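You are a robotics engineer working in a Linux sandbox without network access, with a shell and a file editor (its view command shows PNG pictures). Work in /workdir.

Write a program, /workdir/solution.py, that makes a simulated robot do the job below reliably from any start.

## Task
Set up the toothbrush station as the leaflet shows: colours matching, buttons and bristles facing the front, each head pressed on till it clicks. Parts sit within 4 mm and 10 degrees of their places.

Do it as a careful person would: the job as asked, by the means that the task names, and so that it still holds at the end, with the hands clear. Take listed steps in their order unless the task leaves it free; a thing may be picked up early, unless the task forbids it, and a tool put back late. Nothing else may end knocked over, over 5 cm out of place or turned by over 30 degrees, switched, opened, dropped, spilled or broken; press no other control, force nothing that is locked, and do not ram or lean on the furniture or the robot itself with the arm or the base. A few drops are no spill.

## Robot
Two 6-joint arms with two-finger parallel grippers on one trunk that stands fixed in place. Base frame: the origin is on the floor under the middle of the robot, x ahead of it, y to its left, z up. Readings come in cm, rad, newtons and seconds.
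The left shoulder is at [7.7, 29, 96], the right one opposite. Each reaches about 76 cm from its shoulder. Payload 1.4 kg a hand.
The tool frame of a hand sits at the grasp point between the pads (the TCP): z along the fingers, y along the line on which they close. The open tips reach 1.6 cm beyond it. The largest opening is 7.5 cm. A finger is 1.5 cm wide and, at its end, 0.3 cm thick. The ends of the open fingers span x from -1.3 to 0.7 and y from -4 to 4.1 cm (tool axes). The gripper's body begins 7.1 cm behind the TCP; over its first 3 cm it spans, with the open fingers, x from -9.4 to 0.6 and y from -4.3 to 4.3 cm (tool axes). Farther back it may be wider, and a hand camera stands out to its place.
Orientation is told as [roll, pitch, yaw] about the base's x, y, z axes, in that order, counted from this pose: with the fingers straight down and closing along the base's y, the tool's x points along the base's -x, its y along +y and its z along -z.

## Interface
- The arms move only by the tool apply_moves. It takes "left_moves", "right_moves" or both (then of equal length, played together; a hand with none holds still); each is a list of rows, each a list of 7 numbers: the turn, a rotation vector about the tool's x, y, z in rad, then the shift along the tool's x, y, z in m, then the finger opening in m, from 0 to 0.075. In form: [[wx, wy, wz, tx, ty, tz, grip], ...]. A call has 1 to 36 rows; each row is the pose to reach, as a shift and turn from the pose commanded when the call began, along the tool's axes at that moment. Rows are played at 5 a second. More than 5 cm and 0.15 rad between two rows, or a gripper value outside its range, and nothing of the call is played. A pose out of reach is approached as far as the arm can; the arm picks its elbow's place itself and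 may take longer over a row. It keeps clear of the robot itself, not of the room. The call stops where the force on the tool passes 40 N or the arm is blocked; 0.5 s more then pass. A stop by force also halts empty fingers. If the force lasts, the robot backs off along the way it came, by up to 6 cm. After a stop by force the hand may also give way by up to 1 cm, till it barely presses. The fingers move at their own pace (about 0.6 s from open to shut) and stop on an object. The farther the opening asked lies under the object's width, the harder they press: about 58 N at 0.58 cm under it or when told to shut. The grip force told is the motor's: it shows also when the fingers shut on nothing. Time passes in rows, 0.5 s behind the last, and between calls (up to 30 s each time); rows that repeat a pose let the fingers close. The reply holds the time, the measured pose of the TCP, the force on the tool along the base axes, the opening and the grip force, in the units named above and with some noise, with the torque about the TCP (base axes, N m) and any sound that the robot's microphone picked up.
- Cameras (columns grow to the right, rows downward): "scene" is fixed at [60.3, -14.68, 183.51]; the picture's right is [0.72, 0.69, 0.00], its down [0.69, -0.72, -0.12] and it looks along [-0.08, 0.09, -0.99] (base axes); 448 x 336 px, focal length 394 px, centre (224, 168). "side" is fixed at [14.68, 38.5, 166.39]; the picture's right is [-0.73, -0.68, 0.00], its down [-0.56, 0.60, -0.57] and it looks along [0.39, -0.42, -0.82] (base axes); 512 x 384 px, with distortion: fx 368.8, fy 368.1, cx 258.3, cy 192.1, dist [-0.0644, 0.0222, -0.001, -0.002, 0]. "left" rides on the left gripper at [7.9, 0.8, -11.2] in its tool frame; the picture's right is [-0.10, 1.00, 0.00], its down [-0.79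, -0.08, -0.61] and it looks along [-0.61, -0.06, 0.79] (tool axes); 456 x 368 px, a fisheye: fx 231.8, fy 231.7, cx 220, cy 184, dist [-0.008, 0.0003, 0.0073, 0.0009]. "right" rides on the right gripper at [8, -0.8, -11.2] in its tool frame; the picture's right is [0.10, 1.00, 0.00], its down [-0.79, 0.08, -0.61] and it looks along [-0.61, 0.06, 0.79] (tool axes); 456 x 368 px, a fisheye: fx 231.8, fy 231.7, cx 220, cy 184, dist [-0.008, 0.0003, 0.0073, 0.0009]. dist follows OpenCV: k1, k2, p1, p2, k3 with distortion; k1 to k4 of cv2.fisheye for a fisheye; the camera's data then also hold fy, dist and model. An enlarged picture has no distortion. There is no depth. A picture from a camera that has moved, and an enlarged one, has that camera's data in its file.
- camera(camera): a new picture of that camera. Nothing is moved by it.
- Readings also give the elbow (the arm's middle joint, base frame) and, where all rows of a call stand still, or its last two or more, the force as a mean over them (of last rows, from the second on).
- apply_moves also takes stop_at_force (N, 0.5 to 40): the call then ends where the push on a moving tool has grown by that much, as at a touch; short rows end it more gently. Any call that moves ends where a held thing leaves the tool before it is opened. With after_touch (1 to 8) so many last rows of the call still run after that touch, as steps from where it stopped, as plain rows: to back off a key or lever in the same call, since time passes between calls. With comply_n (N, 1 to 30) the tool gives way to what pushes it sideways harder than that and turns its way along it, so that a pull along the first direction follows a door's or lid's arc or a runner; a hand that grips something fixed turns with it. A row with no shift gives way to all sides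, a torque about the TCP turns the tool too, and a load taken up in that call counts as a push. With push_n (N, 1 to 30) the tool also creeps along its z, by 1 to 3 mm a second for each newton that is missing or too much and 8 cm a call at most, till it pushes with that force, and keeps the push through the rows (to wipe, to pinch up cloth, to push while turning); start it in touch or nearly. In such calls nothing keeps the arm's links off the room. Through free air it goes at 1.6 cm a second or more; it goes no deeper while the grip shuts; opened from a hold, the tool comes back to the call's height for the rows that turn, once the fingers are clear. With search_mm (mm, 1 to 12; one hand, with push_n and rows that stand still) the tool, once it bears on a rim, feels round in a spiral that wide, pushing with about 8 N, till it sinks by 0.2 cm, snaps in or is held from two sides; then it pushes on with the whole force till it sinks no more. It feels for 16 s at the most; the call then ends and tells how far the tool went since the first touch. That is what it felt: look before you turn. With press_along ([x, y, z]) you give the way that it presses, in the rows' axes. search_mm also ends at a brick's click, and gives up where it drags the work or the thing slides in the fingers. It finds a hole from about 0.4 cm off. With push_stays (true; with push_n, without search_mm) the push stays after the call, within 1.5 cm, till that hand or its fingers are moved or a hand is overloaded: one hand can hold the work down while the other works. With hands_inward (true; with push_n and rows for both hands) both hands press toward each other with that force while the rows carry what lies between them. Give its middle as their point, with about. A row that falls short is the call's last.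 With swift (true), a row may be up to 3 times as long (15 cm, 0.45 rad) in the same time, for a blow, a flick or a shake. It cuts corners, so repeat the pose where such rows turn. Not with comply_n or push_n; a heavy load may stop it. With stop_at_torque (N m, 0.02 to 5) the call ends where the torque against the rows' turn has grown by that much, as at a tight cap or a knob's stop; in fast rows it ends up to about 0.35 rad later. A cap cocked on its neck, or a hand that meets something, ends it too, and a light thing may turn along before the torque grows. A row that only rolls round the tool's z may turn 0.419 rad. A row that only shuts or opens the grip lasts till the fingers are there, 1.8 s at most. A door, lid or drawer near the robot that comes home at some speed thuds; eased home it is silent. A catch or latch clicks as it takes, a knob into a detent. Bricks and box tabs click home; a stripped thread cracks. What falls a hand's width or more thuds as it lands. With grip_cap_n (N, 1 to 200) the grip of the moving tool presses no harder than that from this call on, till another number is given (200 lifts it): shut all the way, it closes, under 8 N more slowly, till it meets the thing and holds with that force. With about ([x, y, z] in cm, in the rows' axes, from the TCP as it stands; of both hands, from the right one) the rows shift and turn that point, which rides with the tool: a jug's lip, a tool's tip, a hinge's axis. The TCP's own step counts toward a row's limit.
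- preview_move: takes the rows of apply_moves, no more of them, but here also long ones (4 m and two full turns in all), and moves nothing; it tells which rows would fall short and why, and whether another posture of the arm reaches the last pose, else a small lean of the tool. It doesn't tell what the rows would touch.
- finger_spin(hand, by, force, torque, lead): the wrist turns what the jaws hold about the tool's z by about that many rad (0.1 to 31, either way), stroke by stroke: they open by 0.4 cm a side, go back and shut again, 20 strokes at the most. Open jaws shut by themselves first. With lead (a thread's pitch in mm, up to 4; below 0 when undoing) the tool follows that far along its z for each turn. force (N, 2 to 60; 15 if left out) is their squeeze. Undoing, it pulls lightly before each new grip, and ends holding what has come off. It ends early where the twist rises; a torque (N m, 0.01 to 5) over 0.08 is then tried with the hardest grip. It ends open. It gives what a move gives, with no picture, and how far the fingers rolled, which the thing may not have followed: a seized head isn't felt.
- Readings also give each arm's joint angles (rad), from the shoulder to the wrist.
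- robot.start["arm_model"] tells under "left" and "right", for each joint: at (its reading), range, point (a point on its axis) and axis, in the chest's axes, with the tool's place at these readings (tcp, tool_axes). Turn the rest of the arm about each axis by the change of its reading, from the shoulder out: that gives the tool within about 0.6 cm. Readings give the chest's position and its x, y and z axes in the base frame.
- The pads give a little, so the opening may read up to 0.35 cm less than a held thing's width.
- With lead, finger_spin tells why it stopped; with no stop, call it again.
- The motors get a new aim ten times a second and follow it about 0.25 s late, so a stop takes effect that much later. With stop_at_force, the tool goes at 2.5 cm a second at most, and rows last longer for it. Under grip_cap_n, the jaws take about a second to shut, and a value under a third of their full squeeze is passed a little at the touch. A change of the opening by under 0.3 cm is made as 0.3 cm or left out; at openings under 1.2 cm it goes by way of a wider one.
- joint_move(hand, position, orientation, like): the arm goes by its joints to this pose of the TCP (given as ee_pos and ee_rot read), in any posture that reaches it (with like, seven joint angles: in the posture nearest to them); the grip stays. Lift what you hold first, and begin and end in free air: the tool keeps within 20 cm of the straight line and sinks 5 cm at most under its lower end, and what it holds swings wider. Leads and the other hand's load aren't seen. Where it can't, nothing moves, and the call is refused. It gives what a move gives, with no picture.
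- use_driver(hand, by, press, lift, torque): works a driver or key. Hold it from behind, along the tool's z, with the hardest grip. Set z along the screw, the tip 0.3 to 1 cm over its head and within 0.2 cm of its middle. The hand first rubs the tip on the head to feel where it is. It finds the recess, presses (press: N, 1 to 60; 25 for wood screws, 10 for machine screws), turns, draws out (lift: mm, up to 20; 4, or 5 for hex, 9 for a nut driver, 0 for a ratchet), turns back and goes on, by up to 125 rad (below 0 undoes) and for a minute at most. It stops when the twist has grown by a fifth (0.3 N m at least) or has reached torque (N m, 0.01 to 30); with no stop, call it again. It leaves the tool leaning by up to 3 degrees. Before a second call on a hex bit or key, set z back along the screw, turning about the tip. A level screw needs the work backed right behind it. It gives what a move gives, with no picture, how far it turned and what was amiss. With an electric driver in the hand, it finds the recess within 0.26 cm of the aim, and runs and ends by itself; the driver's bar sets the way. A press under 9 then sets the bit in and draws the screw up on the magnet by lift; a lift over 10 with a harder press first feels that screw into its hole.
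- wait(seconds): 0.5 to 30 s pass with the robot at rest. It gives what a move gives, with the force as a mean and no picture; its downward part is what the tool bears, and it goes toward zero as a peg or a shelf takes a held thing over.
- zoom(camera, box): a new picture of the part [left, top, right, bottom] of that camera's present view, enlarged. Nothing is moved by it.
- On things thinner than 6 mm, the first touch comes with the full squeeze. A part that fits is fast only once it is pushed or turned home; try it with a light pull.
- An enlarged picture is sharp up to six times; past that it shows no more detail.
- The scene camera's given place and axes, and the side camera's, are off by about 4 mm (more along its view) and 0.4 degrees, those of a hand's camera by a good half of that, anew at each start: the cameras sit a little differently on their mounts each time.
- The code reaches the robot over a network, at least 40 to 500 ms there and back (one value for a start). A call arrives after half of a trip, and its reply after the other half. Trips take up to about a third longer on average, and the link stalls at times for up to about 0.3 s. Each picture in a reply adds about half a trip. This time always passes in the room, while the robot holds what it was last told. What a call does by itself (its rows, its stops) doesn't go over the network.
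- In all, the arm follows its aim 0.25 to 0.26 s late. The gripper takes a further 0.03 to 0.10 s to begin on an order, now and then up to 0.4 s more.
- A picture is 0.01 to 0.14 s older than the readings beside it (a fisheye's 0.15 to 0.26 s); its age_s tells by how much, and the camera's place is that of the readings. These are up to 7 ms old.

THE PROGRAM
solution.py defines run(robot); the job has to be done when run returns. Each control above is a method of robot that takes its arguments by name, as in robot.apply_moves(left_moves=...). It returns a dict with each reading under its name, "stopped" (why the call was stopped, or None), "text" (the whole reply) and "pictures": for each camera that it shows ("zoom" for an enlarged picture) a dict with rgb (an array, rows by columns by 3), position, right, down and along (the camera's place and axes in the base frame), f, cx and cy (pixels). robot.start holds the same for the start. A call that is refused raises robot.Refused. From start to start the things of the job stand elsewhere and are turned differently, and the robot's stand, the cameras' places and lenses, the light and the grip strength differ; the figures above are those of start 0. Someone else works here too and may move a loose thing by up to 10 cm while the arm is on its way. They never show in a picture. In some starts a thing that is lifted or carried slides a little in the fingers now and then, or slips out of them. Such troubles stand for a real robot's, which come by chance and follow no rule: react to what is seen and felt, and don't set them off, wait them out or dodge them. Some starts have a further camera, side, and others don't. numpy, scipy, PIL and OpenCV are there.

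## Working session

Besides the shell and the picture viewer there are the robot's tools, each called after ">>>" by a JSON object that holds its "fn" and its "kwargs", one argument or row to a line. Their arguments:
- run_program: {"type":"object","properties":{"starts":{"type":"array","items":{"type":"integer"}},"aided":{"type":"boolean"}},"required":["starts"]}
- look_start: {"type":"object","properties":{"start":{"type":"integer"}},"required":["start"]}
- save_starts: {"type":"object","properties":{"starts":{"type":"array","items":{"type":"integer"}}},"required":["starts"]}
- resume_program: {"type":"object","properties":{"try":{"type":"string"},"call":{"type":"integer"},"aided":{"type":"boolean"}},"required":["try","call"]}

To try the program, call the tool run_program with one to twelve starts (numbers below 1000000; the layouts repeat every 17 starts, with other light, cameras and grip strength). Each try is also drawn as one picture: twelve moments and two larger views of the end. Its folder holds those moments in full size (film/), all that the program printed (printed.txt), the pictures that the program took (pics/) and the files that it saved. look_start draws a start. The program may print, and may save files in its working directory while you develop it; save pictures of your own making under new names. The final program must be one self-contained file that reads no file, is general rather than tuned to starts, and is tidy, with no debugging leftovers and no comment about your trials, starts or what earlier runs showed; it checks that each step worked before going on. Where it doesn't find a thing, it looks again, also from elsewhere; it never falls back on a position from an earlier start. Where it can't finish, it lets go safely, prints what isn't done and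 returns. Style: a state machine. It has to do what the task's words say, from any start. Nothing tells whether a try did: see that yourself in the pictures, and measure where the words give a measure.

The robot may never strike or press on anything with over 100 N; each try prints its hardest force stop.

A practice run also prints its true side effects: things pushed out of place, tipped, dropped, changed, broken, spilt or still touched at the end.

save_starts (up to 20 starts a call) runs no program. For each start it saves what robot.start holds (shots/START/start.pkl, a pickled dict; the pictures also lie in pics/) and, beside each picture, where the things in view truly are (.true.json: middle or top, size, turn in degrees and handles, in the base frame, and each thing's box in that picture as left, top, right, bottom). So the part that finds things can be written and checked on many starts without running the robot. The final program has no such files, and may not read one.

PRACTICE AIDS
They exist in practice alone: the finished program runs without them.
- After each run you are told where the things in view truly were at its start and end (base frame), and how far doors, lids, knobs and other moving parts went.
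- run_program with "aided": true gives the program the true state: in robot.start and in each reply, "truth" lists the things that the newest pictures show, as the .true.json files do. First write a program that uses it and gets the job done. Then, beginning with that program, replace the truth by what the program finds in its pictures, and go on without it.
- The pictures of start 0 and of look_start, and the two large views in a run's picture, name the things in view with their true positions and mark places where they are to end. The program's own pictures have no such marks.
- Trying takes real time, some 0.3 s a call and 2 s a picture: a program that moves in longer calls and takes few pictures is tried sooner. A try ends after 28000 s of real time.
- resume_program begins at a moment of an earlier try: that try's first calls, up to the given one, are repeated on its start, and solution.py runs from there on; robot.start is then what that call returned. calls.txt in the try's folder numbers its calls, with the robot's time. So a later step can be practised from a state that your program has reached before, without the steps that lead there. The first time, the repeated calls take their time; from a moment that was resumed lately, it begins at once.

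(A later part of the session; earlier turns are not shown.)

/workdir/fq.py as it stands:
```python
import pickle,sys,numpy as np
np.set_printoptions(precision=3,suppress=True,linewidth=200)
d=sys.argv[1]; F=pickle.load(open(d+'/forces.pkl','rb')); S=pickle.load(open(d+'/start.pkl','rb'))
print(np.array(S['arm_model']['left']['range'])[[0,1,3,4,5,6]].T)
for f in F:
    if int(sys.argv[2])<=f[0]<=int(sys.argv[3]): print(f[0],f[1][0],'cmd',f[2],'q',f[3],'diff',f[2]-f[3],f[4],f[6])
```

```bash
cd /workdir && python3 fq.py runs/029_start68 760 772 | cut -c1-200; python3 fq.py runs/029_start68 850 860| cut -c1-200;  python3 fq.py runs/029_start68 881 885| cut -c1-200; python3 fq.py runs/029_start68 1152 1155| cut -c1-200
```

```text
[[-2.583 -1.536  0.035 -1.536  0.035 -2.059]
 [ 3.019  2.059  3.054  1.536  3.107  2.059]]
760 r cmd [0.742 0.655 1.455 0.411 1.94  0.372] q [0.742 0.624 1.439 0.214 2.    0.374] diff [ 0.001  0.031  0.016  0.198 -0.061 -0.003] [-0.3, 0.6, 19.2] [-0.03, -0.12, 0.01]
761 r cmd [0.743 0.654 1.466 0.451 1.932 0.375] q [0.743 0.622 1.445 0.211 1.998 0.375] diff [-0.     0.031  0.022  0.24  -0.067 -0.   ] [0.9, 0.8, 20.9] [0.03, -0.19, 0.02]
762 r cmd [0.744 0.665 1.468 0.489 1.924 0.372] q [0.745 0.629 1.452 0.207 1.997 0.374] diff [-0.002  0.036  0.015  0.281 -0.073 -0.002] [0.2, -0.6, 21.6] [0.04, -0.23, -0.01]
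763 r cmd [0.742 0.673 1.486 0.471 1.916 0.378] q [0.745 0.626 1.468 0.189 1.999 0.376] diff [-0.003  0.047  0.018  0.283 -0.083  0.002] [1.3, -0.8, 28.5] [-0.13, -0.01, -0.03]
764 r cmd [0.741 0.681 1.485 0.532 1.906 0.37 ] q [0.743 0.628 1.468 0.19  1.994 0.372] diff [-0.002  0.053  0.017  0.343 -0.089 -0.002] [-1.2, 0.0, 31.3] [-0.06, -0.06, 0.01]
765 r cmd [0.743 0.686 1.485 0.567 1.898 0.382] q [0.744 0.634 1.461 0.196 1.996 0.374] diff [-0.001  0.053  0.024  0.372 -0.098  0.009] [-1.9, -1.9, 32.0] [-0.03, -0.1, -0.02]
766 r cmd [0.742 0.682 1.489 0.601 1.887 0.383] q [0.745 0.618 1.454 0.149 2.01  0.372] diff [-0.002  0.064  0.035  0.452 -0.123  0.011] [-1.2, -1.0, 9.8] [-0.07, 0.07, -0.01]
767 r cmd [0.74  0.632 1.389 0.555 1.937 0.381] q [0.751 0.525 1.487 0.143 2.027 0.367] diff [-0.011  0.107 -0.098  0.411 -0.091  0.014] [3.3, 1.6, -0.4] [0.0, 0.08, 0.02]
768 r cmd [0.735 0.637 1.179 0.67  1.956 0.384] q [0.757 0.44  1.425 0.18  2.053 0.368] diff [-0.022  0.198 -0.246  0.49  -0.096  0.017] [0.9, -0.5, -2.7] [0.03, 0.03, 0.01]
769 r cmd [0.725 0.736 0.69  1.137 1.94  0.385] q [0.762 0.317 1.3   0.501 2.05  0.372] diff [-0.037  0.419 -0.611  0.636 -0.11   0.013] [-1.8, -1.3, -2.3] [0.03, -0.03, 0.03]
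770 r cmd [0.713 1.124 0.27  1.756 1.915 0.38 ] q [0.727 0.671 0.921 1.117 2.005 0.423] diff [-0.014  0.452 -0.651  0.639 -0.09  -0.043] [-2.9, -1.9, -2.7] [0.05, -0.08, 0.01]
771 r cmd [0.725 0.899 0.652 0.762 1.927 0.355] q [0.746 0.566 1.082 0.242 2.019 0.327] diff [-0.021  0.333 -0.43   0.519 -0.092  0.028] [1.3, 1.4, 0.2] [0.01, 0.04, 0.01]
[[-2.583 -1.536  0.035 -1.536  0.035 -2.059]
 [ 3.019  2.059  3.054  1.536  3.107  2.059]]
850 l cmd [-0.506 -0.186  1.706  1.264  1.542  0.003] q [-0.506 -0.185  1.7    1.254  1.577  0.028] diff [-0.    -0.002  0.006  0.01  -0.035 -0.025] [0.9, 0.2, -0.2] [0.03, 0.0, 0.03]
851 r cmd [ 0.896  0.734  1.943 -0.695  2.48   0.428] q [ 0.895  0.712  1.988 -0.623  2.447  0.456] diff [ 0.001  0.022 -0.046 -0.071  0.033 -0.028] [-0.4, -1.2, 0.9] [0.01, 0.04, 0.01]
852 r cmd [ 0.895  0.716  1.989 -0.635  2.454  0.452] q [ 0.901  0.702  2.038 -0.603  2.446  0.457] diff [-0.005  0.014 -0.049 -0.032  0.008 -0.005] [0.9, 0.5, -1.1] [-0.01, -0.07, -0.03]
853 r cmd [ 0.887  0.504  1.973 -0.332  2.491  0.551] q [ 0.887  0.5    1.997 -0.282  2.456  0.555] diff [-0.     0.004 -0.024 -0.05   0.035 -0.004] [0.1, 0.3, -0.2] [0.02, 0.01, 0.04]
854 l cmd [-0.506 -0.186  1.706  1.264  1.542  0.003] q [-0.506 -0.186  1.7    1.256  1.574  0.026] diff [ 0.    -0.001  0.007  0.008 -0.032 -0.023] [-0.1, -0.7, 0.4] [-0.01, -0.01, 0.0]
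855 r cmd [ 0.887  0.504  1.973 -0.332  2.491  0.551] q [ 0.887  0.499  1.995 -0.277  2.455  0.556] diff [ 0.     0.005 -0.022 -0.055  0.036 -0.006] [-0.2, 0.5, -1.2] [-0.01, 0.03, 0.03]
856 r cmd [ 0.978  0.393  2.034 -0.188  2.552  0.65 ] q [ 0.976  0.39   2.046 -0.13   2.519  0.652] diff [ 0.002  0.003 -0.012 -0.058  0.033 -0.003] [0.5, 1.2, 0.3] [-0.02, 0.0, 0.03]
857 r cmd [-0.524 -0.162  1.677  1.215  1.589 -0.016] q [-0.482 -0.108  1.592  1.27   1.663  0.   ] diff [-0.042 -0.054  0.085 -0.055 -0.074 -0.016] [-0.4, -0.2, -1.0] [-0.02, -0.03, 0.0]
858 r cmd [-0.482 -0.112  1.592  1.282  1.656 -0.006] q [-0.44  -0.057  1.497  1.345  1.708 -0.002] diff [-0.043 -0.055  0.095 -0.063 -0.052 -0.005] [-0.8, 0.4, -1.4] [0.0, 0.01, 0.01]
859 r cmd [-0.323 -0.094  1.74   1.067  1.691  0.093] q [-0.292 -0.039  1.653  1.149  1.745  0.078] diff [-0.031 -0.055  0.087 -0.082 -0.055  0.015] [1.0, -1.0, 1.5] [0.02, 0.06, 0.04]
860 l cmd [-0.506 -0.186  1.706  1.264  1.542  0.003] q [-0.505 -0.186  1.698  1.257  1.574  0.027] diff [-0.001 -0.     0.008  0.007 -0.032 -0.024] [0.4, 1.4, -0.1] [0.02, 0.03, 0.01]
[[-2.583 -1.536  0.035 -1.536  0.035 -2.059]
 [ 3.019  2.059  3.054  1.536  3.107  2.059]]
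881 l cmd [-0.491 -0.193  1.702  1.265  1.568  0.024] q [-0.483 -0.193  1.685  1.286  1.609  0.058] diff [-0.008  0.001  0.017 -0.021 -0.041 -0.034] [1.5, 1.0, 1.6] [-0.04, 0.04, 0.02]
882 r cmd [ 0.063  0.57   1.922 -0.096  1.605  0.117] q [ 0.059  0.565  1.897 -0.125  1.653  0.049] diff [ 0.004  0.005  0.025  0.03  -0.047  0.068] [0.9, -0.7, 12.5] [-0.37, 0.49, 0.06]
883 r cmd [ 0.06   0.569  1.897 -0.137  1.659  0.055] q [ 0.058  0.578  1.878 -0.127  1.669  0.025] diff [ 0.002 -0.009  0.02  -0.01  -0.01   0.03 ] [0.2, 0.1, 2.2] [-0.04, 0.08, 0.05]
884 r cmd [0.073 0.517 1.785 0.155 1.65  0.12 ] q [0.07  0.537 1.771 0.194 1.667 0.075] diff [ 0.003 -0.021  0.013 -0.039 -0.017  0.046] [-0.3, -1.0, -0.3] [0.0, -0.02, 0.03]
885 l cmd [-0.491 -0.193  1.702  1.265  1.568  0.024] q [-0.487 -0.202  1.696  1.276  1.603  0.055] diff [-0.004  0.009  0.005 -0.011 -0.035 -0.031] [1.4, 0.6, 0.8] [0.01, 0.02, 0.02]
[[-2.583 -1.536  0.035 -1.536  0.035 -2.059]
 [ 3.019  2.059  3.054  1.536  3.107  2.059]]
1152 r cmd [-0.516 -0.16   1.683  1.196  1.58   0.041] q [-0.48  -0.094  1.58   1.259  1.63   0.024] diff [-0.037 -0.065  0.103 -0.063 -0.05   0.016] [-0.5, -0.4, -0.8] [0.01, -0.04, 0.01]
1153 r cmd [-0.48  -0.098  1.58   1.271  1.637  0.031] q [-0.441 -0.034  1.468  1.338  1.688  0.028] diff [-0.04  -0.065  0.111 -0.067 -0.051  0.003] [-0.8, 0.3, -1.8] [0.01, 0.0, 0.07]
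1154 r cmd [-0.456 -0.119  1.74   1.094  1.519 -0.033] q [-0.427 -0.067  1.649  1.18   1.587 -0.035] diff [-0.029 -0.052  0.091 -0.086 -0.068  0.002] [0.9, -1.1, 0.4] [0.02, 0.0, -0.03]
1155 l cmd [ 0.685  0.423  1.764  0.126  1.43  -0.085] q [ 0.661  0.448  1.745  0.143  1.453 -0.092] diff [ 0.024 -0.025  0.019 -0.018 -0.024  0.007] [-0.3, -0.1, -0.2] [0.01, -0.01, 0.05]
```

```bash
cd /workdir && ls && wc -l src/*.py && cat src/p4_arm.py src/p7_rig.py
```

```text
a1.py
a1b.py
a2.py
a3.py
a4.py
a5.py
a6.py
a7.py
a8.py
al.py
bi.py
build.py
c1.py
c2.py
c3.py
cov.py
cr.py
dev.py
dstat.py
dstat2.py
e.py
e_cal.py
e_zoom.py
ed.py
el.py
f1.py
fq.py
g1.py
g2.py
g3.py
g4.py
h1.py
h2.py
h3.py
h4.py
h5.py
hy.py
hy2.py
hy3.py
k1.py
k2.py
k3.py
kin.py
lg.sh
lib.py
mem.py
mkexp.py
mont.py
offline.py
pics
pl1.py
pl2.py
pl3.py
pl4.py
pl5.py
pl6.py
pl7.py
pl8.py
r1.py
rect.py
replay.py
runs
seq.py
shots
slid.py
slides.py
sm.py
sn.py
solution.py
src
start0
sv.py
sv2.py
sv3.py
t1.py
t2.py
t3.py
t4.py
tmp
tt.py
v0.py
x1.py
x2.py
x3.py
x4.py
x5.py
xdrop.py
xlib.py
xspin.py
yw.py
yw2.py
yw3.py
z1.py
   179 src/p1_math.py
   308 src/p2_shapes.py
   176 src/p3_picture.py
   216 src/p4_arm.py
   376 src/p5_world.py
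   345 src/p6_plan.py
   202 src/p7_rig.py
   294 src/p8_scout.py
   152 src/p9_skills.py
   399 src/pa_task.py
  2647 total

# ---------------------------------------------------------------------- arms

JOINTS = [0, 1, 3, 4, 5, 6]
LINK_MASSES = np.array([0.0, 1.4, 1.0, 0.45, 0.35, 0.7])
FRICTION_LAG = np.radians([0.04, 0.22, 0.02, 0.66, 0.38, 0.38])
STIR = np.radians([0.02, 0.02, 0.03, 0.05, 0.05, 0.08])
SERVO_GIVE = np.radians([0.15, 0.15, 0.15, 4.0, 4.0, 4.0])
FOLD = np.array([0, 0, 0, 0.02, 0, 0])  # the camera meets the forearm just before the wrist's end
ELBOW, STRETCHED = 2, 0.42
OPEN = 7.5

# What the readings may be off by: the arm's foot, the joints' zeros, their sag per N m, the
# camera's mount, play in the joints, and a rest that changes slowly with the posture.
FOOT, ZEROS, SAG, MOUNT, PLAY, REST = (slice(k, k + 6) for k in range(0, 36, 6))
ARM_SPREAD = np.r_[0.7, 0.4, 0.4, np.radians([0.5, 1.3, 0.4]),
                   np.radians([0.4, 0.8, 1.3, 2.0, 2.0, 2.5]),
                   np.radians([0.01, 0.08, 0.15, 0.25, 0.35, 0.8]),
                   0.22, 0.22, 0.3, np.radians([0.3, 0.3, 0.3]),
                   np.radians([0.04, 0.03, 0.03, 0.05, 0.09, 0.09]),
                   0.08, 0.08, 0.08, np.radians([0.12, 0.12, 0.12])]


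# A finger in the tool's axes: at each z, the x of its slanted edge and its thickness.
FINGER = np.array([(1.45, -0.9, 0.3), (0.8, -1.4, 0.5), (0, -2.0, 0.7), (-1, -2.75, 0.95),
                   (-2, -3.5, 1.2), (-3.2, -4.9, 1.5), (-4.6, -6.7, 1.8), (-6.1, -9.4, 2.1)])
FINGER_BALLS = np.array([(x, thick / 2, z, thick / 2) for z, back, thick in FINGER for x in
                         np.linspace(back + thick / 2, 0.7 - thick / 2, int(3.7 - back / 3))])
PALM_BALLS = np.array([(x, y, -7.7, 1.4) for x in (-8.2, -6.3, -4.4, -2.5, -0.6) for y in (-3, -1, 1, 3)]
                      + [(-4.4, 0, z, 3.2) for z in (-10.5, -13, -15.5, -18)] + [(-8.3, 0, -10.3, 1.9)])
STALK_BALLS = np.array([(x, 0, -12, 0.7) for x in (-0.5, 1, 2.5, 4, 5.5, 7)] + [(8.5, 0, -12, 1.65)])
FINGERS = slice(0, 2 * len(FINGER_BALLS))


def tool_pose(reply, side):
    spin = Rotation.from_euler("xyz", reply[side + "_ee_rot"]).as_matrix()
    return Pose(reply[side + "_ee_pos"], spin @ FINGERS_DOWN)


class Arm:
    """One arm: its kinematics as read, their estimated errors, and its latest readings."""

    def __init__(self, start, side):
        model, chest = start["arm_model"][side], np.array(start["chest position"])
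        self.side, self.sign = side, 1 if side == "left" else -1
        self.q0 = np.array(model["at"])[JOINTS]
        self.limits = np.array(model["range"])[JOINTS]
        self.points = np.array(model["point"])[JOINTS] + chest
        self.axes = unit(np.array(model["axis"])[JOINTS])
        self.tool0 = Pose(model["tcp"] + chest,
                          Rotation.from_matrix(np.array(model["tool_axes"]).T).as_matrix())
        self.square_up()
        self.lens = start["pictures"][side]
        self.gains = white_balance(self.lens["rgb"])
        self.mount = tool_pose(start, side).inverse() @ camera_pose(self.lens)
        self.errors = np.zeros(len(ARM_SPREAD))
        self.errors[SAG] = np.radians([0, 0.04, 0.05, 0.3, 0.9, 0.3])
        self.q, self.grip = self.q0, OPEN
        self.read(start)
        self.anchor()

    def anchor(self):
        """Notes that the command lies where the arm is, as at the start and after a stop."""
        self.told = self.q
        self.trend, self.bias, self.strain = np.zeros((3, 6))

    def square_up(self):
        """Restates the model with the wrist straight and its axes exactly square to each other."""
        straight = np.r_[self.q0[:4], np.pi / 2, self.q0[5]]
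        (self.tool0, points, axes), self.q0 = self.chain(straight), straight
        axes[1:4] = unit(square_to(axes[1], axes[0]))
        axes[4] = unit(square_to(axes[4], axes[1]))
        axes[5] = unit(square_to(square_to(axes[5], axes[1]), axes[4]))
        points[4:] = points[4] + dot(points[5] - points[4], axes[4]) * axes[4]
        self.points, self.axes = points[0] + square_to(points - points[0], axes[1]), axes

    def read(self, reply):
        """Takes in a reply's readings and returns how far each joint has moved."""
        q = self.solve(tool_pose(reply, self.side))
        moved, self.q = q - self.q, q
        self.opening = reply[self.side + "_opening"]
        self.force = np.array(reply.get(self.side + "_mean force", reply[self.side + "_force"]))
        return moved

    def chain(self, q):
        """The tool's pose, and each joint's point and axis, for ideal joints at q."""
        turns = turn(along(q - self.q0, self.axes))
        R, p = np.eye(3), np.zeros(3)
        points, axes = np.empty((2,) + q.shape + (3,))
        for i in range(6):
            points[..., i, :], axes[..., i, :] = R @ self.points[i] + p, R @ self.axes[i]
            R = R @ turns[..., i, :, :]
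            p = points[..., i, :] - R @ self.points[i]
        return Pose(p, R) @ self.tool0, points, axes

    def solve(self, tool):
        """The ideal joint angles for a tool pose, elbow up. Beyond reach the elbow is straight."""
        (foot, shoulder, elbow, wrist, centre, _), axes = self.points, self.axes
        moved = tool @ self.tool0.inverse()
        target = moved.out(centre) - foot
        swivel = angle_about(axes[0], centre - foot, target)
        back = turn(along(-swivel, axes[0]))
        R, hinge = back @ moved.R, axes[1]
        aside = np.arcsin(np.clip(dot(R @ axes[5], cross(axes[4], axes[5])), -1, 1))
        pitch = angle_about(hinge, axes[5], R @ axes[5])
        pitched = turn(along(pitch, hinge))
        roll = angle_about(R @ axes[5], pitched @ axes[4], R @ axes[4])
        span = turned(back, target) + foot - pitched @ (centre - wrist) - shoulder
        upper, fore = elbow - shoulder, wrist - elbow
        cos = (dot(span, span) - upper @ upper - fore @ fore) / (2 * norm(upper) * norm(fore))
        bend = np.arccos(np.clip(cos, -1, 1)) - angle_about(hinge, upper, fore)
        lift = angle_about(hinge, upper + turn(along(bend, hinge)) @ fore, span)
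        q = self.q0 + np.stack([swivel, lift, bend, pitch - lift - bend, aside, roll], -1)
        return (q + np.pi) % (2 * np.pi) - np.pi

    def weights(self, q):
        """Roughly the torque (N m) that the arm's own weight puts on each joint."""
        tool, points, axes = self.chain(q)
        ends = np.concatenate([points[..., 1:, :], tool.p[..., None, :]], -2)
        middles = points + np.array([0.5, 0.5, 0.5, 1, 0.2, 0.55])[:, None] * (ends - points)
        borne = np.triu(np.ones((6, 6))) * LINK_MASSES
        moment = borne @ middles - borne.sum(1)[:, None] * points
        return 0.098 * dot(axes, cross(moment, -EZ))

    def bear(self, point, force):
        """Notes the torques (N m) of a force on the tool, at a point given in the tool's axes."""
        tool, points, axes = self.chain(self.q + self.bent(self.q))
        self.strain = dot(axes, cross(tool.out(point) - points, force @ self.foot().R)) / 100

    def bent(self, q):
        return self.errors[ZEROS] + self.errors[PLAY] + self.errors[SAG] * (self.weights(q) + self.strain)

    def foot(self):
        origin = Pose(self.points[0])
        return origin.nudged(self.errors[FOOT]) @ origin.inverse()

    def frames(self, q):
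        """Where the tool and the joints truly are when the joints read q."""
        tool, points, _ = self.chain(q + self.bent(q))
        foot = self.foot()
        return (foot @ tool).nudged(self.errors[REST]), foot.out(points)

    def hand(self):
        return self.frames(self.q)[0]

    def hand_rates(self):
        """How the true tool pose changes with each error."""
        tool, points, axes = self.chain(self.q + self.bent(self.q))
        J = np.vstack([cross(axes, tool.p - points).T, axes.T])
        return np.hstack([lever(self.points[0], tool.p), J, J * (self.weights(self.q) + self.strain),
                          np.zeros((6, 6)), J, np.eye(6)])

    def eye_in_hand(self):
        return self.mount.nudged(self.errors[MOUNT])

    def joints_for(self, hand):
        """The readings at which the tool truly has this pose."""
        q = self.solve(self.foot().inverse() @ hand.nudged(-self.errors[REST]))
        return q - self.bent(q - self.bent(q))

    def leeway(self, q):
        """How far (rad) a posture is from the joints' ends and from a straight elbow."""
        low, high = self.limits.T - (np.minimum(self.errors[ZEROS], 0), np.maximum(self.errors[ZEROS] + FOLD, 0))
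        ends = np.minimum(q - low, high - q).min(-1)
        return np.minimum(ends, q[..., ELBOW] - STRETCHED)

    def gripper_balls(self, opening):
        """The gripper as balls (x, y, z, radius) in the tool's axes; the last is the camera."""
        finger = FINGER_BALLS + (0, opening / 2, 0, 0)
        return np.vstack([finger, finger * (1, -1, 1, 1), PALM_BALLS,
                          STALK_BALLS + (0, self.mount.p[1], 0, 0)])

    @staticmethod
    def link_balls(joints):
        """The links as balls, from the shoulder to the wrist's motor: centres and radii."""
        foot, shoulder, elbow, wrist, centre, _ = np.moveaxis(joints, -2, 0)
        outward = unit(cross(cross(EZ, centre - foot), wrist - centre))
        centres = ([shoulder + k / 6 * (elbow - shoulder) for k in range(6)]
                   + [elbow + k / 7 * (wrist - elbow) for k in range(8)] + [centre + 6.3 * outward])
        return np.stack(centres, -2), np.r_[[4.2] * 6, 5, 4.2, [3.6] * 5, 4.2, 4.1]

    def balls(self):
        """The whole arm as it stands: centres and radii."""
        (hand, joints), gripper = self.frames(self.q), self.gripper_balls(self.opening)
        centres, radii = self.link_balls(joints)
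        return np.vstack([hand.out(gripper[:, :3]), centres]), np.r_[gripper[:, 3], radii]

    def hides(self, points, eye, margin=0.1):
        """Which points lie behind this arm, as the eye sees them."""
        centres, radii = self.balls()
        bulky = (radii > 0.65) & (norm(centres - eye) > 4)
        centres, way = centres[bulky] - eye, unit(points - eye)
        depth = way @ centres.T
        hidden = ((dot(centres, centres) - depth ** 2 < (radii[bulky] + 0.4) ** 2) & (depth > 0)
                  & (depth < norm(points - eye)[:, None])).any(1)
        hand = self.hand()
        way, eye = (points - eye) @ hand.R, hand.into(eye)
        for side in (-1, 1):
            normals = np.array([EX, EZ, [-0.8, 0, 0.6], -EZ, -side * EY, [0, side, 0.24]])
            limits = np.array([0.7, 1.6, 1.6, 7.1, -self.opening / 2, self.opening / 2 + 0.7])
            rate = way @ normals.T
            t = (limits + margin - normals @ eye) / np.where(abs(rate) < 1e-9, 1e-9, rate)
            hidden |= np.where(rate < 0, t, 0).max(1) < np.where(rate >= 0, t, 1.03).min(1)
        return hidden

    def window(self, points):
        """The box in the fisheye picture whose enlargement shows these points."""
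        at = (self.hand() @ self.eye_in_hand()).into(points)
        flat = np.clip(at[:, :2] / np.maximum(at[:, 2:], 1.0), (-1.2, -1.1), (1.2, 0.8))
        middle = (flat.min(0) + flat.max(0)) / 2
        half = np.maximum(np.ptp(flat, axis=0) / 2, 0.6 * max(np.ptp(flat, axis=0).max() / 2, 0.25))
        corners = middle + half * np.array([[(-1, -1), (-1, 1)], [(1, -1), (1, 1)]])
        radius = np.maximum(norm(corners), 1e-6)
        bent = along(self.lens["f"] * np.arctan(radius) / radius, corners) + (self.lens["cx"], self.lens["cy"])
        box = [bent[0, :, 0].max(), bent[:, 0, 1].max(), bent[1, :, 0].min(), bent[:, 1, 1].min()]
        return [int(round(v)) for v in np.clip(box, 0, self.lens["rgb"].shape[1::-1] * 2)]

# ----------------------------------------------------------------------- rig

# How far a thing may be from where it is thought to be: in the fingers, where it is only guessed,
# where it was seen to rest, and on its seat.
SLIP = spread([0.5, 0.03, 0.5], [2, 8, 2])
GUESS = spread(0.5, 7)
SLIDE = spread([0.5, 0.5, 0.05], [0.7, 0.7, 7])
RATTLE = spread([0.1, 0.1, 0.3], [0.5, 0.5, 8])


class Setback(Exception):
    """A step has not gone as planned."""


class Rig:
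    """The robot's two arms and cameras, with the world as it is known."""

    def __init__(self, robot):
        self.robot = robot
        self.arms = {side: Arm(robot.start, side) for side in ("left", "right")}
        self.world = World(self.arms)
        self.planner = Planner(self.world)
        self.sounds, self.steady = "", True

    def level(self):
        return self.world.pose("table").p[2]

    # ---- moving

    def send(self, arm, rows, **how):
        rows = np.c_[turn_of(rows.R), rows.p / 100, np.full(len(rows.p), arm.grip / 100)]
        try:
            reply = self.robot.apply_moves(**{arm.side + "_moves": rows.round(6).tolist()}, **how)
        except self.robot.Refused as refusal:
            raise Setback("a move of the %s arm was refused: %s" % (arm.side, refusal)) from None
        self.note(reply)
        self.steady = False
        if reply["stopped"] or any("out of reach" in key for key in reply):
            arm.anchor()
            raise self.obstruction(arm, arm.q, reply["stopped"] or "a move was out of the %s arm's reach" % arm.side)

    def obstruction(self, arm, q, reason):
        """A setback at a posture, which is shunned from now on unless a held part may be to blame."""
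        if not self.planner.load(arm):
            self.planner.obstructed[arm.side].append(q)
        return Setback(reason)

    def note(self, reply):
        for arm in self.arms.values():
            self.world.arm_moved(arm, arm.read(reply))
        self.sounds += str(reply.get("heard", ""))

    def play(self, arm, postures, free=True, **how):
        """Moves through joint postures, one a row, leading each joint by what friction and strain
        hold it back. What a free move falls short by is made up for in the next ones."""
        aims, before = [], arm.q
        for step in np.diff(np.vstack([arm.q, postures]), axis=0):
            arm.trend = np.clip(arm.trend + step / STIR, -1, 1)
            aims.append(arm.trend * FRICTION_LAG - arm.strain * SERVO_GIVE + arm.bias)
        aims = postures + np.array(aims)
        aims[:, ELBOW] = np.maximum(aims[:, ELBOW], STRETCHED / 2)
        rows = arm.chain(arm.told)[0].inverse() @ arm.chain(aims)[0]
        self.send(arm, Pose.join([line(Pose(), rows[0], 2.8), rows[1:]]), **how)
        arm.told, short = aims[-1], postures[-1] - arm.q
        miss = arm.chain(arm.q)[0].to(arm.chain(postures[-1])[0])
        if free and (norm(miss[:3]) > 2.5 or norm(miss[3:]) > 0.09):
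            arm.bias = np.zeros(6)
            self.play(arm, np.tile(arm.q, (2, 1)), free=False)
            raise self.obstruction(arm, arm.q, "the %s arm did not get where it was sent" % arm.side)
        if free:
            arm.bias = np.clip(arm.bias + short * (0.4 + 0.5 * ramp(norm(arm.q - before), 0.05, 0.5)), -0.1, 0.1)

    def stay(self, arm, rows=2, **how):
        self.send(arm, Pose(np.zeros((rows, 3))), **how)

    def set_grip(self, arm, opening, force=200):
        arm.grip = opening
        self.stay(arm, grip_cap_n=force)

    def follow(self, arm, corners, pace=3.5, **how):
        """Goes by straight lines in joint space through postures, at up to pace cm a row."""
        path = between(np.vstack([arm.q, corners]), 0.02)
        tools = arm.chain(path)[0]
        steps = tools[:-1].to(tools[1:])
        size = np.maximum(norm(steps[:, :3]) / pace, norm(steps[:, 3:]) / min(0.11, 0.04 * pace))
        way = np.r_[0, np.cumsum(size + 1e-9)]
        count = int(way[-1]) + 2
        marks = np.r_[(np.arange(1, count) - 0.5) / (count - 1), 1, 1] * way[-1]
        postures = np.array([np.interp(marks, way, joint) for joint in path.T]).T
        for rows in np.array_split(postures, len(postures) // 32 + 1):
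            self.play(arm, rows, **how)

    def glide(self, arm, hand, pace=1.0, **how):
        """Moves the hand on a straight line to a pose."""
        self.follow(arm, arm.joints_for(line(arm.hand(), hand, 1.0)), pace, **how)

    def settle(self, arm, hand, within, tries):
        """Closes the gap that friction leaves between the hand and a pose."""
        for _ in range(tries):
            miss = arm.hand().to(hand)
            if norm(miss[:3]) < within and norm(miss[3:]) < within / 8:
                break
            self.play(arm, np.tile(arm.joints_for(hand), (2, 1)))

    def withdraw(self, arm):
        """Takes the hand out of a tight place: upward with a part, else rather backward."""
        hand, load = arm.hand(), self.planner.load(arm)
        ways = [EZ] if load else [-hand.axis, unit(EZ - hand.axis), EZ]
        paths = [arm.joints_for(line(hand, hand.shifted(BACK_OFF * way), 1.0)) for way in ways]
        paths = [path[np.minimum.accumulate(arm.leeway(path)) > 0] for path in paths]
        paths = [path for path in paths if len(path) > 1]
        rooms = [min(self.planner.room(arm, path, arm.opening, passing=True).min(), 0.3) + 0.02 * len(path)
                 for path in paths]
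        if paths and hand.p[2] < self.level() + 26:
            self.follow(arm, paths[int(np.argmax(rooms))], 0.7)

    def travel(self, arm, q, grip=None):
        """Goes to a posture by a clear path, with the other arm out of the way if need be. A part
        that is about to touch something is lifted first."""
        if self.planner.load(arm) and self.planner.room(arm, arm.q[None], arm.opening, passing=True) < 0.2:
            self.withdraw(arm)
        opening = max(arm.opening, grip or 0)
        route = self.planner.route(arm, q, opening)
        other = self.planner.other(arm)
        if route is None and not self.parked(other):
            way = self.planner.route(other, self.planner.parking(other), other.opening)
            if way is not None:
                self.drive(other, way)
                route = self.planner.route(arm, q, opening)
        if route is None:
            self.planner.obstructed[arm.side].append(q)
            raise Setback("there is no clear path for the %s arm" % arm.side)
        arm.grip = arm.grip if grip is None else grip
        self.drive(arm, route)

    def drive(self, arm, route):
        """Follows a route. Where the empty hand meets something unknown, it backs off."""
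        load, path = self.planner.load(arm), between(np.vstack([arm.q, route]), 0.02)
        try:
            self.follow(arm, route, 2.5 if load else 3.5)
        except Setback:
            if not load:
                self.follow(arm, path[max(norm(path - arm.q).argmin() - 8, 0)], 1.5)
            raise
        if load:
            self.world.loosen(load.name, spread([0.06, 0.01, 0.06], [0.2, 0.8, 0.2]))

    def parked(self, arm):
        return norm(arm.q - self.planner.parking(arm)) < 0.1

    def park(self, arm):
        if not self.parked(arm):
            self.travel(arm, self.planner.parking(arm))

    # ---- looking

    def view(self, arm, points, distance, cost_of_way, but=(), lowest=0.0):
        """Brings a camera to where it sees these points. False if there is no such place."""
        for q in itertools.islice(self.planner.vantages(arm, points, distance, cost_of_way, but, lowest), 4):
            route = self.planner.route(arm, q, arm.opening)
            if route is not None:
                self.drive(arm, route)
                return True
        return False

    def look(self, arm, points):
        """An enlarged picture of these points from a hand's camera, once the arms have come to rest."""
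        if not self.steady:
            self.note(self.robot.wait(seconds=0.7))
            self.steady = True
        data = self.robot.zoom(camera=arm.side, box=arm.window(points))["pictures"]["zoom"]
        picture = Picture(data, arm.gains)
        q = arm.solve(picture.eye @ arm.mount.inverse())
        self.world.arm_moved(arm, q - arm.q)
        arm.q, picture.eye = q, self.world.eye(arm)
        return picture

    def see(self, arm, names, margin=1.0, points=None, seek=True):
        """Pictures some things, or these points of them, and measures them. Returns their matches."""
        world = self.world
        if points is None:
            points = np.vstack([world.pose(name).out(world.bodies[name].skin) for name in names])
        margin += min(2.5 * world.doubt(names[0], arm.side, points.mean(0)), 3)
        return self.measure(arm, self.look(arm, star(points[:, None], margin).reshape(-1, 3)), names, seek)

    def freedom(self, body):
        if not body.loose:
            return SLIP if body.parent in self.arms else RATTLE
        return SLIDE + spread(0, [0, 0, 7], body.local.R) if body.sure else GUESS

    def measure(self, arm, picture, names, seek=True):
        """Refines all that a picture shows, and may seek the named things farther off. A part
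        that is missing from it is no longer sure."""
        world, matches = self.world, {}
        bodies = [world.bodies["station"], world.bodies["board"]]
        for body in bodies + sorted(world.parts(), key=lambda part: part.name not in names):
            jump = self.freedom(body) if seek and body.name in names else None
            matches[body.name] = world.measure(picture, arm, body.name, jump)
            if matches[body.name].absent and body.kind in LENGTH and not world.carried(body.name):
                body.sure = False
        return [matches[name] for name in names]
```

```bash
cd /workdir && cat src/p9_skills.py && cat dev.py
```

```text
# ------------------------------------------------------------------ handling

GRIP_FORCE = {"handle": 35, "ring": 12, "head": 200, "timer": 20, "beaker": 20}
PRESS_FORCE = 34
STEP = 0.2


class Worker(Scout):
    """Takes parts, fits them and lets them go."""

    def __init__(self, robot):
        super().__init__(robot)
        self.doubted = set()

    def take(self, arm, body, grasp):
        """Shuts the fingers on a part. grasp is the hand's pose in the part's axes."""
        def hand(back=0.0):
            return self.world.pose(body.name).spun_like(lying.R) @ grasp @ Pose(-back * EZ)
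        lying = self.world.pose(body.name)
        planned = hand()
        opening = self.planner.opening(arm, body, planned)
        self.park(self.planner.other(arm))
        self.travel(arm, arm.joints_for(hand(BACK_OFF)), opening)
        self.confirm(arm, body)
        change = planned.to(hand())
        if norm(change[:3]) > 1.2 or norm(change[3:]) > 0.25:
            raise Setback("the %s has shifted" % body.name)
        self.glide(arm, hand(BACK_OFF - 1))
        self.glide(arm, hand(), stop_at_force=18)
        self.see(arm, [body.name], 1.5, seek=False)
        self.settle(arm, hand(), 0.08, 3)
        self.set_grip(arm, 0.0, GRIP_FORCE[body.kind])
        if not self.grips(arm, body):
            body.sure = False
            self.set_grip(arm, opening)
            raise self.obstruction(arm, arm.q, "the fingers did not shut on the %s" % body.name)
        self.attach(arm, body)

    def confirm(self, arm, body):
        """Checks that a part is still there. If it did not show from here before and was there
        all the same, it need not show now."""
        match, = self.see(arm, [body.name], 1.5)
        if body.name in self.doubted:
            self.doubted.discard(body.name)
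        elif not match.ok:
            body.sure = False
            self.doubted.add(body.name)
            raise Setback("the %s is not where it was" % body.name)

    @staticmethod
    def grips(arm, body):
        return -0.7 < arm.opening - WIDTH[body.kind] < 0.3

    def attach(self, arm, body):
        """The fingers have shut on a part: it rides with the hand, centred between them."""
        world = self.world
        world.hand_over(body.name, arm.side)
        body.sure = True
        world.loosen(body.name, spread([0.05, 0.3, 0.05], [2, 1.0, 2]) + spread(0, [0, 0, 3], body.local.R))
        ends = np.array([-1, 1]) * max(body.middle[2], 1.5)

        def model():
            points = body.local.out(body.middle + along(ends, EZ))
            A = np.zeros((2, len(world.cov)))
            A[:, world.slots[body.name]] = [lever(points.mean(0), point)[1] for point in points]
            return points[:, 1], A
        world.update(model, np.eye(2) / 0.03 ** 2, np.zeros(2))

    @staticmethod
    def holding(body, pose, height=0.0):
        """The hand's pose that has a held part this high above a pose."""
        return pose.shifted(height * EZ) @ body.local.inverse()

    def offset(self, body, pose):
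        return self.world.pose(body.name).p - pose.p

    def watch(self, arm, point, names):
        """Has the other hand's camera look at a point across this hand's line of sight."""
        sight = unit(square_to(point - self.world.eye(arm).p, EZ))
        return self.view(self.planner.other(arm), star(point, 0.7), 17,
                         lambda way: 2 * (way @ sight) ** 2 + 4 * (way[:, 2] + 0.55) ** 2, names)

    def nudge(self, arm, hand, **how):
        self.play(arm, np.tile(arm.joints_for(hand), (2, 1)), **how)

    def aim_down(self, arm, body, seat, mouth):
        """Brings a held part to just above the mouth over its seat. It comes from above each
        time, since the joints' friction is then the same and can be made up for."""
        for attempt in range(5):
            if attempt:
                self.nudge(arm, self.holding(body, seat, mouth + 5 * STEP), free=False)
            for height in mouth + STEP * np.arange(4, 0, -1):
                self.nudge(arm, self.holding(body, seat, height))
            if norm(self.offset(body, seat)[:2]) < 0.08 + 0.02 * attempt:
                break

    def lower(self, arm, body, seat, mouth, last):
        """Lowers a held part until it bears on something or is at the height last above its seat,
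        and steers it till it is past the mouth. Returns the height that it has come to."""
        height = reached = self.offset(body, seat)[2]
        while height > last and reached - height < 0.4:
            guided = reached < mouth - 0.3
            height = max(height - STEP * (1.5 if guided else 1), last)
            self.nudge(arm, self.holding(body, seat, height), free=False)
            reached = self.offset(body, seat)[2]
            if not guided and reached - height < STEP:
                arm.bias += 0.4 * (arm.joints_for(self.holding(body, seat, reached)) - arm.q)
        return reached

    def push(self, arm, body, seat, force):
        """Bears straight down on a held part with this force, and keeps it over its seat."""
        there = self.holding(body, seat, self.offset(body, seat)[2])
        arm.bias += 0.5 * (arm.joints_for(there) - arm.q)
        arm.bear(body.local.p, force * EZ)
        self.nudge(arm, there, free=False)

    def push_home(self, arm, body, seat):
        """Pushes a held part down ever harder till it clicks, then eases off."""
        unloaded, force = arm.bias.copy(), 0.0
        for _ in range(24):
            if self.clicked() or arm.force[2] > PRESS_FORCE or self.offset(body, seat)[2] < -1.5:
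                break
            force = min(force + (4 if force < 20 else 2.5), arm.force[2] + 8)
            self.push(arm, body, seat, force)
        for left in (0.75, 0.5, 0.25, 0, 0):
            arm.bias = unloaded + min(2 * left + 0.5, 1) * (arm.bias - unloaded)
            self.push(arm, body, seat, left * force)

    def clicked(self):
        return "snap" in self.sounds or "click" in self.sounds

    def let_go(self, arm, body, parent, pose, cov):
        """Opens the fingers, where the part will come to rest at this pose, and backs away."""
        self.nudge(arm, arm.hand(), free=False)
        self.set_grip(arm, WIDTH[body.kind] + SPARE)
        self.world.put(body, parent, self.world.pose(parent).inverse() @ pose, cov)
        self.glide(arm, arm.hand() @ Pose(-BACK_OFF * EZ))

    def put_down(self, arm, body, stage, grasp):
        """Puts a held part down at a free pose on the table or the board, chosen for this grasp."""
        hand = stage @ grasp
        self.park(self.planner.other(arm))
        self.travel(arm, arm.joints_for(self.holding(body, stage.spun_like(hand.R @ body.local.R), LIFT)))
        self.see(arm, [body.name], 4.0)
        stage = stage.spun_like(hand.R @ body.local.R)
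        self.glide(arm, self.holding(body, stage, 0.9), 0.6)
        self.lower(arm, body, stage, 0.0, -0.5)
        rest = stage.shifted(square_to(self.offset(body, stage), EZ))
        rolls = spread(0, [0, 0, 20 * (stage.axis[2] < 0.5)], stage.R)
        self.let_go(arm, body, "table", rest, spread([0.4, 0.4, 0.05], [1, 1, 3]) + rolls)
        body.sure = False

import pickle,time,traceback
np.set_printoptions(precision=2,suppress=True,linewidth=250)
LOG=open('log.txt','w'); STATE={'call':0,'pic':0,'truth':None,'t0':time.time(),'data':None,'M':{}}
def say(*a): print(*a,file=LOG,flush=True)
def short(n):
    w=n.split(); return w[0]+'-'+w[3][0] if len(w)>3 else w[0][0]+'H' if len(w)==2 else n
class Tap:
    def __init__(s,r): s.r=r; s.start=r.start; s.Refused=r.Refused
    def __getattr__(s,k):
        def f(**kw):
            r=getattr(s.r,k)(**kw); STATE['call']+=1; STATE['reply']=r
            if 'truth' in r and r.get('pictures'): STATE['truth']=r['truth']
            if k=='zoom': STATE['data']=r['pictures']['zoom']
            if k in('apply_moves','wait'):
                h='left' if 'left_moves' in kw else 'right'; rows=kw.get(h+'_moves',[[0]*7])
                extra={a:b for a,b in r.items() if not a.startswith(('left_','right_','chest','stopped in')) and 'allow a turn' not in a and a not in('t','text','pictures','stopped','truth')}
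                say('  #%d t%.0f %s n%d d%.2f g%.2f'%(STATE['call'],r['t'],h[0],len(rows),100*norm(np.array(rows[-1][3:6])),100*rows[-1][6]),{a:b for a,b in kw.items() if 'moves' not in a} or '',np.array(r[h+'_ee_pos']),'F',np.array(r[h+'_force']),'op',r[h+'_opening'],r[h+'_grasp_force'],('STOP '+r['stopped'][:75]) if r['stopped'] else '',extra or '',('TEXT '+r['text'][-200:].replace('\n',' | ')) if 'click' in r['text'] or 'thud' in r['text'] else '')
            return r
        return f
def snapshot(W):
    return dict(arms={h:(a.q.copy(),a.errors.copy(),a.opening) for h,a in W.arms.items()},cov=W.cov.astype(np.float32),slots=dict(W.slots),bodies=[(b.name,b.kind,b.colour,b.parent,b.local.p.copy(),b.local.R.copy(),b.sure) for b in W.bodies.values()])
_mi=Match.__init__
def _m_init(s,middle=None,information=None,pull=None,edges=(),good=(),blended=(),whole=1,surprise=0.0,marking=0.0):
    _mi(s,middle,information,pull,edges,good,blended,whole,surprise,marking); s.marking=marking; k=np.logical_or(good,np.logical_not(blended))
    s.edges,s.good,s.surprise=(edges[k],good[k],surprise) if len(edges) else ((),(),0)
Match.__init__=_m_init
TN={'handle':'toothbrush handle','ring':'name ring','head':'brush head','timer':'sand timer','beaker':'rinsing beaker'}
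def versus(W,n):
    T=STATE['truth']; b=W.bodies.get(n)
    if not T or b is None or b.kind not in TN: return ''
    T=T['things'] if isinstance(T,dict) else T
    for t in T:
        if t['name']=='toothbrush station': STATE['st']=np.array(t['centre'])+(0,0,1.5)
    c=[t for t in T if t['name']==TN[b.kind]]
    if 'st' not in STATE or not c: return ''
    m=W.pose('station').into(W.middle(n))+STATE['st']; t=min(c,key=lambda t:norm(np.array(t['centre'])-m)); P=W.pose('station').inverse()@W.pose(n)
    return 'T%s yaw %.0f/%.0f tilt %.0f/%.0f'%(np.round(10*(m-t['centre'])).astype(int),heading(P.R[:,0]),wrapped(t['yaw']+90),angle_between(P.axis,EZ),t['tilt'])
_wm=World.measure
def _measure(self,picture,arm,name,*a,**k):
    e=self.eye(arm); m=_wm(self,picture,arm,name,*a,**k); name=='fingers' and say('fingers',arm.side,'%.2f/%.1f/%d'%(m.quality,m.surprise,len(m.edges)),(arm.eye_in_hand()@arm.mount.inverse()).p); e2=picture.eye; picture.eye=e
    if len(m.edges): m.px=picture.project(m.edges.place)
    picture.eye=e2; STATE['M'][name]=m; return m
World.measure=_measure
_look=Rig.look
def _l(self,arm,points):
    p=_look(self,arm,points); STATE['pic']+=1; p.number=STATE['pic']
    d={k:v for k,v in STATE['data'].items() if k!='rgb'}
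    pickle.dump((arm.side,STATE['call'],d,snapshot(self.world),STATE['truth']),open('s%03d.pkl'%p.number,'wb')); cv2.imwrite('s%03d.png'%p.number,STATE['data']['rgb'][:,:,::-1])
    return p
Rig.look=_l
_rm=Rig.measure
def _m(self,arm,p,names,*a,**k):
    W=self.world; before=arm.hand(); mid={n:W.middle(n)-W.pose('station').p for n in names if n in W.bodies and 'station' in W.bodies}
    STATE['M']=M={}; out=_rm(self,arm,p,names,*a,**k); d=before.to(arm.hand())
    say('v%03d #%d'%(p.number,STATE['call']),arm.side[0],'f%d'%p.f,'hand %.2f %.2f'%(norm(d[:3]),np.degrees(norm(d[3:]))),' '.join('%s%s:%.2f/%.0f/%d'%('*'*(n in names),short(n),m.quality,m.surprise,len(m.edges)) for n,m in M.items() if len(m.edges) or n in names),' '.join('%s d%s %s'%(short(n),np.round(10*(W.middle(n)-W.pose('station').p-c),1),versus(W,n)) for n,c in mid.items() if n in W.bodies and n not in('station','board')))
    im=cv2.resize(np.uint8(np.clip(p.rgb[:,:,::-1]*255,0,255)),None,fx=1.5,fy=1.5,interpolation=cv2.INTER_CUBIC)
    for m in M.values():
        for u,g in zip(getattr(m,'px',()),m.good):
            cv2.circle(im,tuple(np.round(((u+.5)*1.5-.5)*16).astype(int)),16,((0,255,0) if m.ok else (255,255,0)) if g else (0,0,255),-1,cv2.LINE_AA,4)
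    cv2.imwrite('v%03d.jpg'%p.number,im); return out
Rig.measure=_m
_send=Rig.send; FORCES=[]
def _s(self,arm,rows,**how):
    cmd=arm.solve(arm.chain(arm.told)[0]@rows[-1]); _send(self,arm,rows,**how); r=STATE['reply']; h=arm.side
    FORCES.append((STATE['call'],h,cmd,arm.q.copy(),r[h+'_force'],r.get(h+'_mean force'),r[h+'_torque'],r['stopped'])); return r
Rig.send=_s
def _wrap(name):
    f=getattr(Task,name)
    def g(self):
        say('== %s'%name.upper(),'#%d'%STATE['call'],short(self.job.name) if self.job and name not in('choose','plan','finish') else '','cpu%.0f real%.0f'%(time.process_time(),time.time()-STATE['t0'])) if name!='choose' else 0
        try: r=f(self)
        except Setback as e: say('!!!! SETBACK',e); raise
        W=self.world; j=self.job
        if name=='plan' and r is State.FETCH:
            G=self.grasp; say('   plan',short(j.name),self.arm.side,'h%.1f p%.0f y%.0f'%(G.p[2],np.degrees(np.arctan2(norm(G.axis[:2]),-G.axis[2])),heading(G.R[:,1])-90),self.stopover and (self.stopover.p,self.stopover.axis))
        if name in('survey','search'):
            for b in W.parts():
                if name=='survey' or b is j.part: say('   ',short(b.name),b.sure,W.middle(b.name),W.pose(b.name).axis,W.pose(b.name).R[:,0])
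        if name=='survey':
            for n in('table','station','board','leaflet'):
                if n in W.bodies: say('   ',n,W.pose(n).p,heading(W.pose(n).R[:,1])-90)
        if name in('align','insert','press','release') and j.name in W.bodies: say('   misfit',np.array(self.misfit(j)),10*self.offset(j.part,self.goal(j)),'doubt %.2f'%(10*W.doubt(j.name,j.base,W.pose(j.name).p)),self.sounds,j.part.sure)
        if name=='fetch': say('   held',(j.part.local.inverse()).p,'planned',self.grasp.p,np.degrees(self.grasp.to(j.part.local.inverse())[3:]))
        if name=='review':
            say('   ',short(j.name),self.done(j),j.name in W.bodies and (np.array(self.misfit(j)),self.yaws(j)))
        return r
    setattr(Task,name,g)
for _st in State:
    if _st is not State.END: _wrap(_st.name.lower())
_nudge=Worker.nudge
def _n(self,arm,hand,**how):
    r=_nudge(self,arm,hand,**how); b=self.planner.load(arm)
    if b: say('      off',10*(self.world.pose(b.name).p-(hand@b.local).p),'rot',np.degrees(hand.to(arm.hand())[3:]))
    return r
Worker.nudge=_n
_run=run
def run(robot):
    pickle.dump(dict(robot.start),open('start.pkl','wb'))
    try: _run(Tap(robot))
    except Exception: say(traceback.format_exc()); raise
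    finally: pickle.dump(FORCES,open('forces.pkl','wb')); say('real',time.time()-STATE['t0'],'cpu',time.process_time())
```

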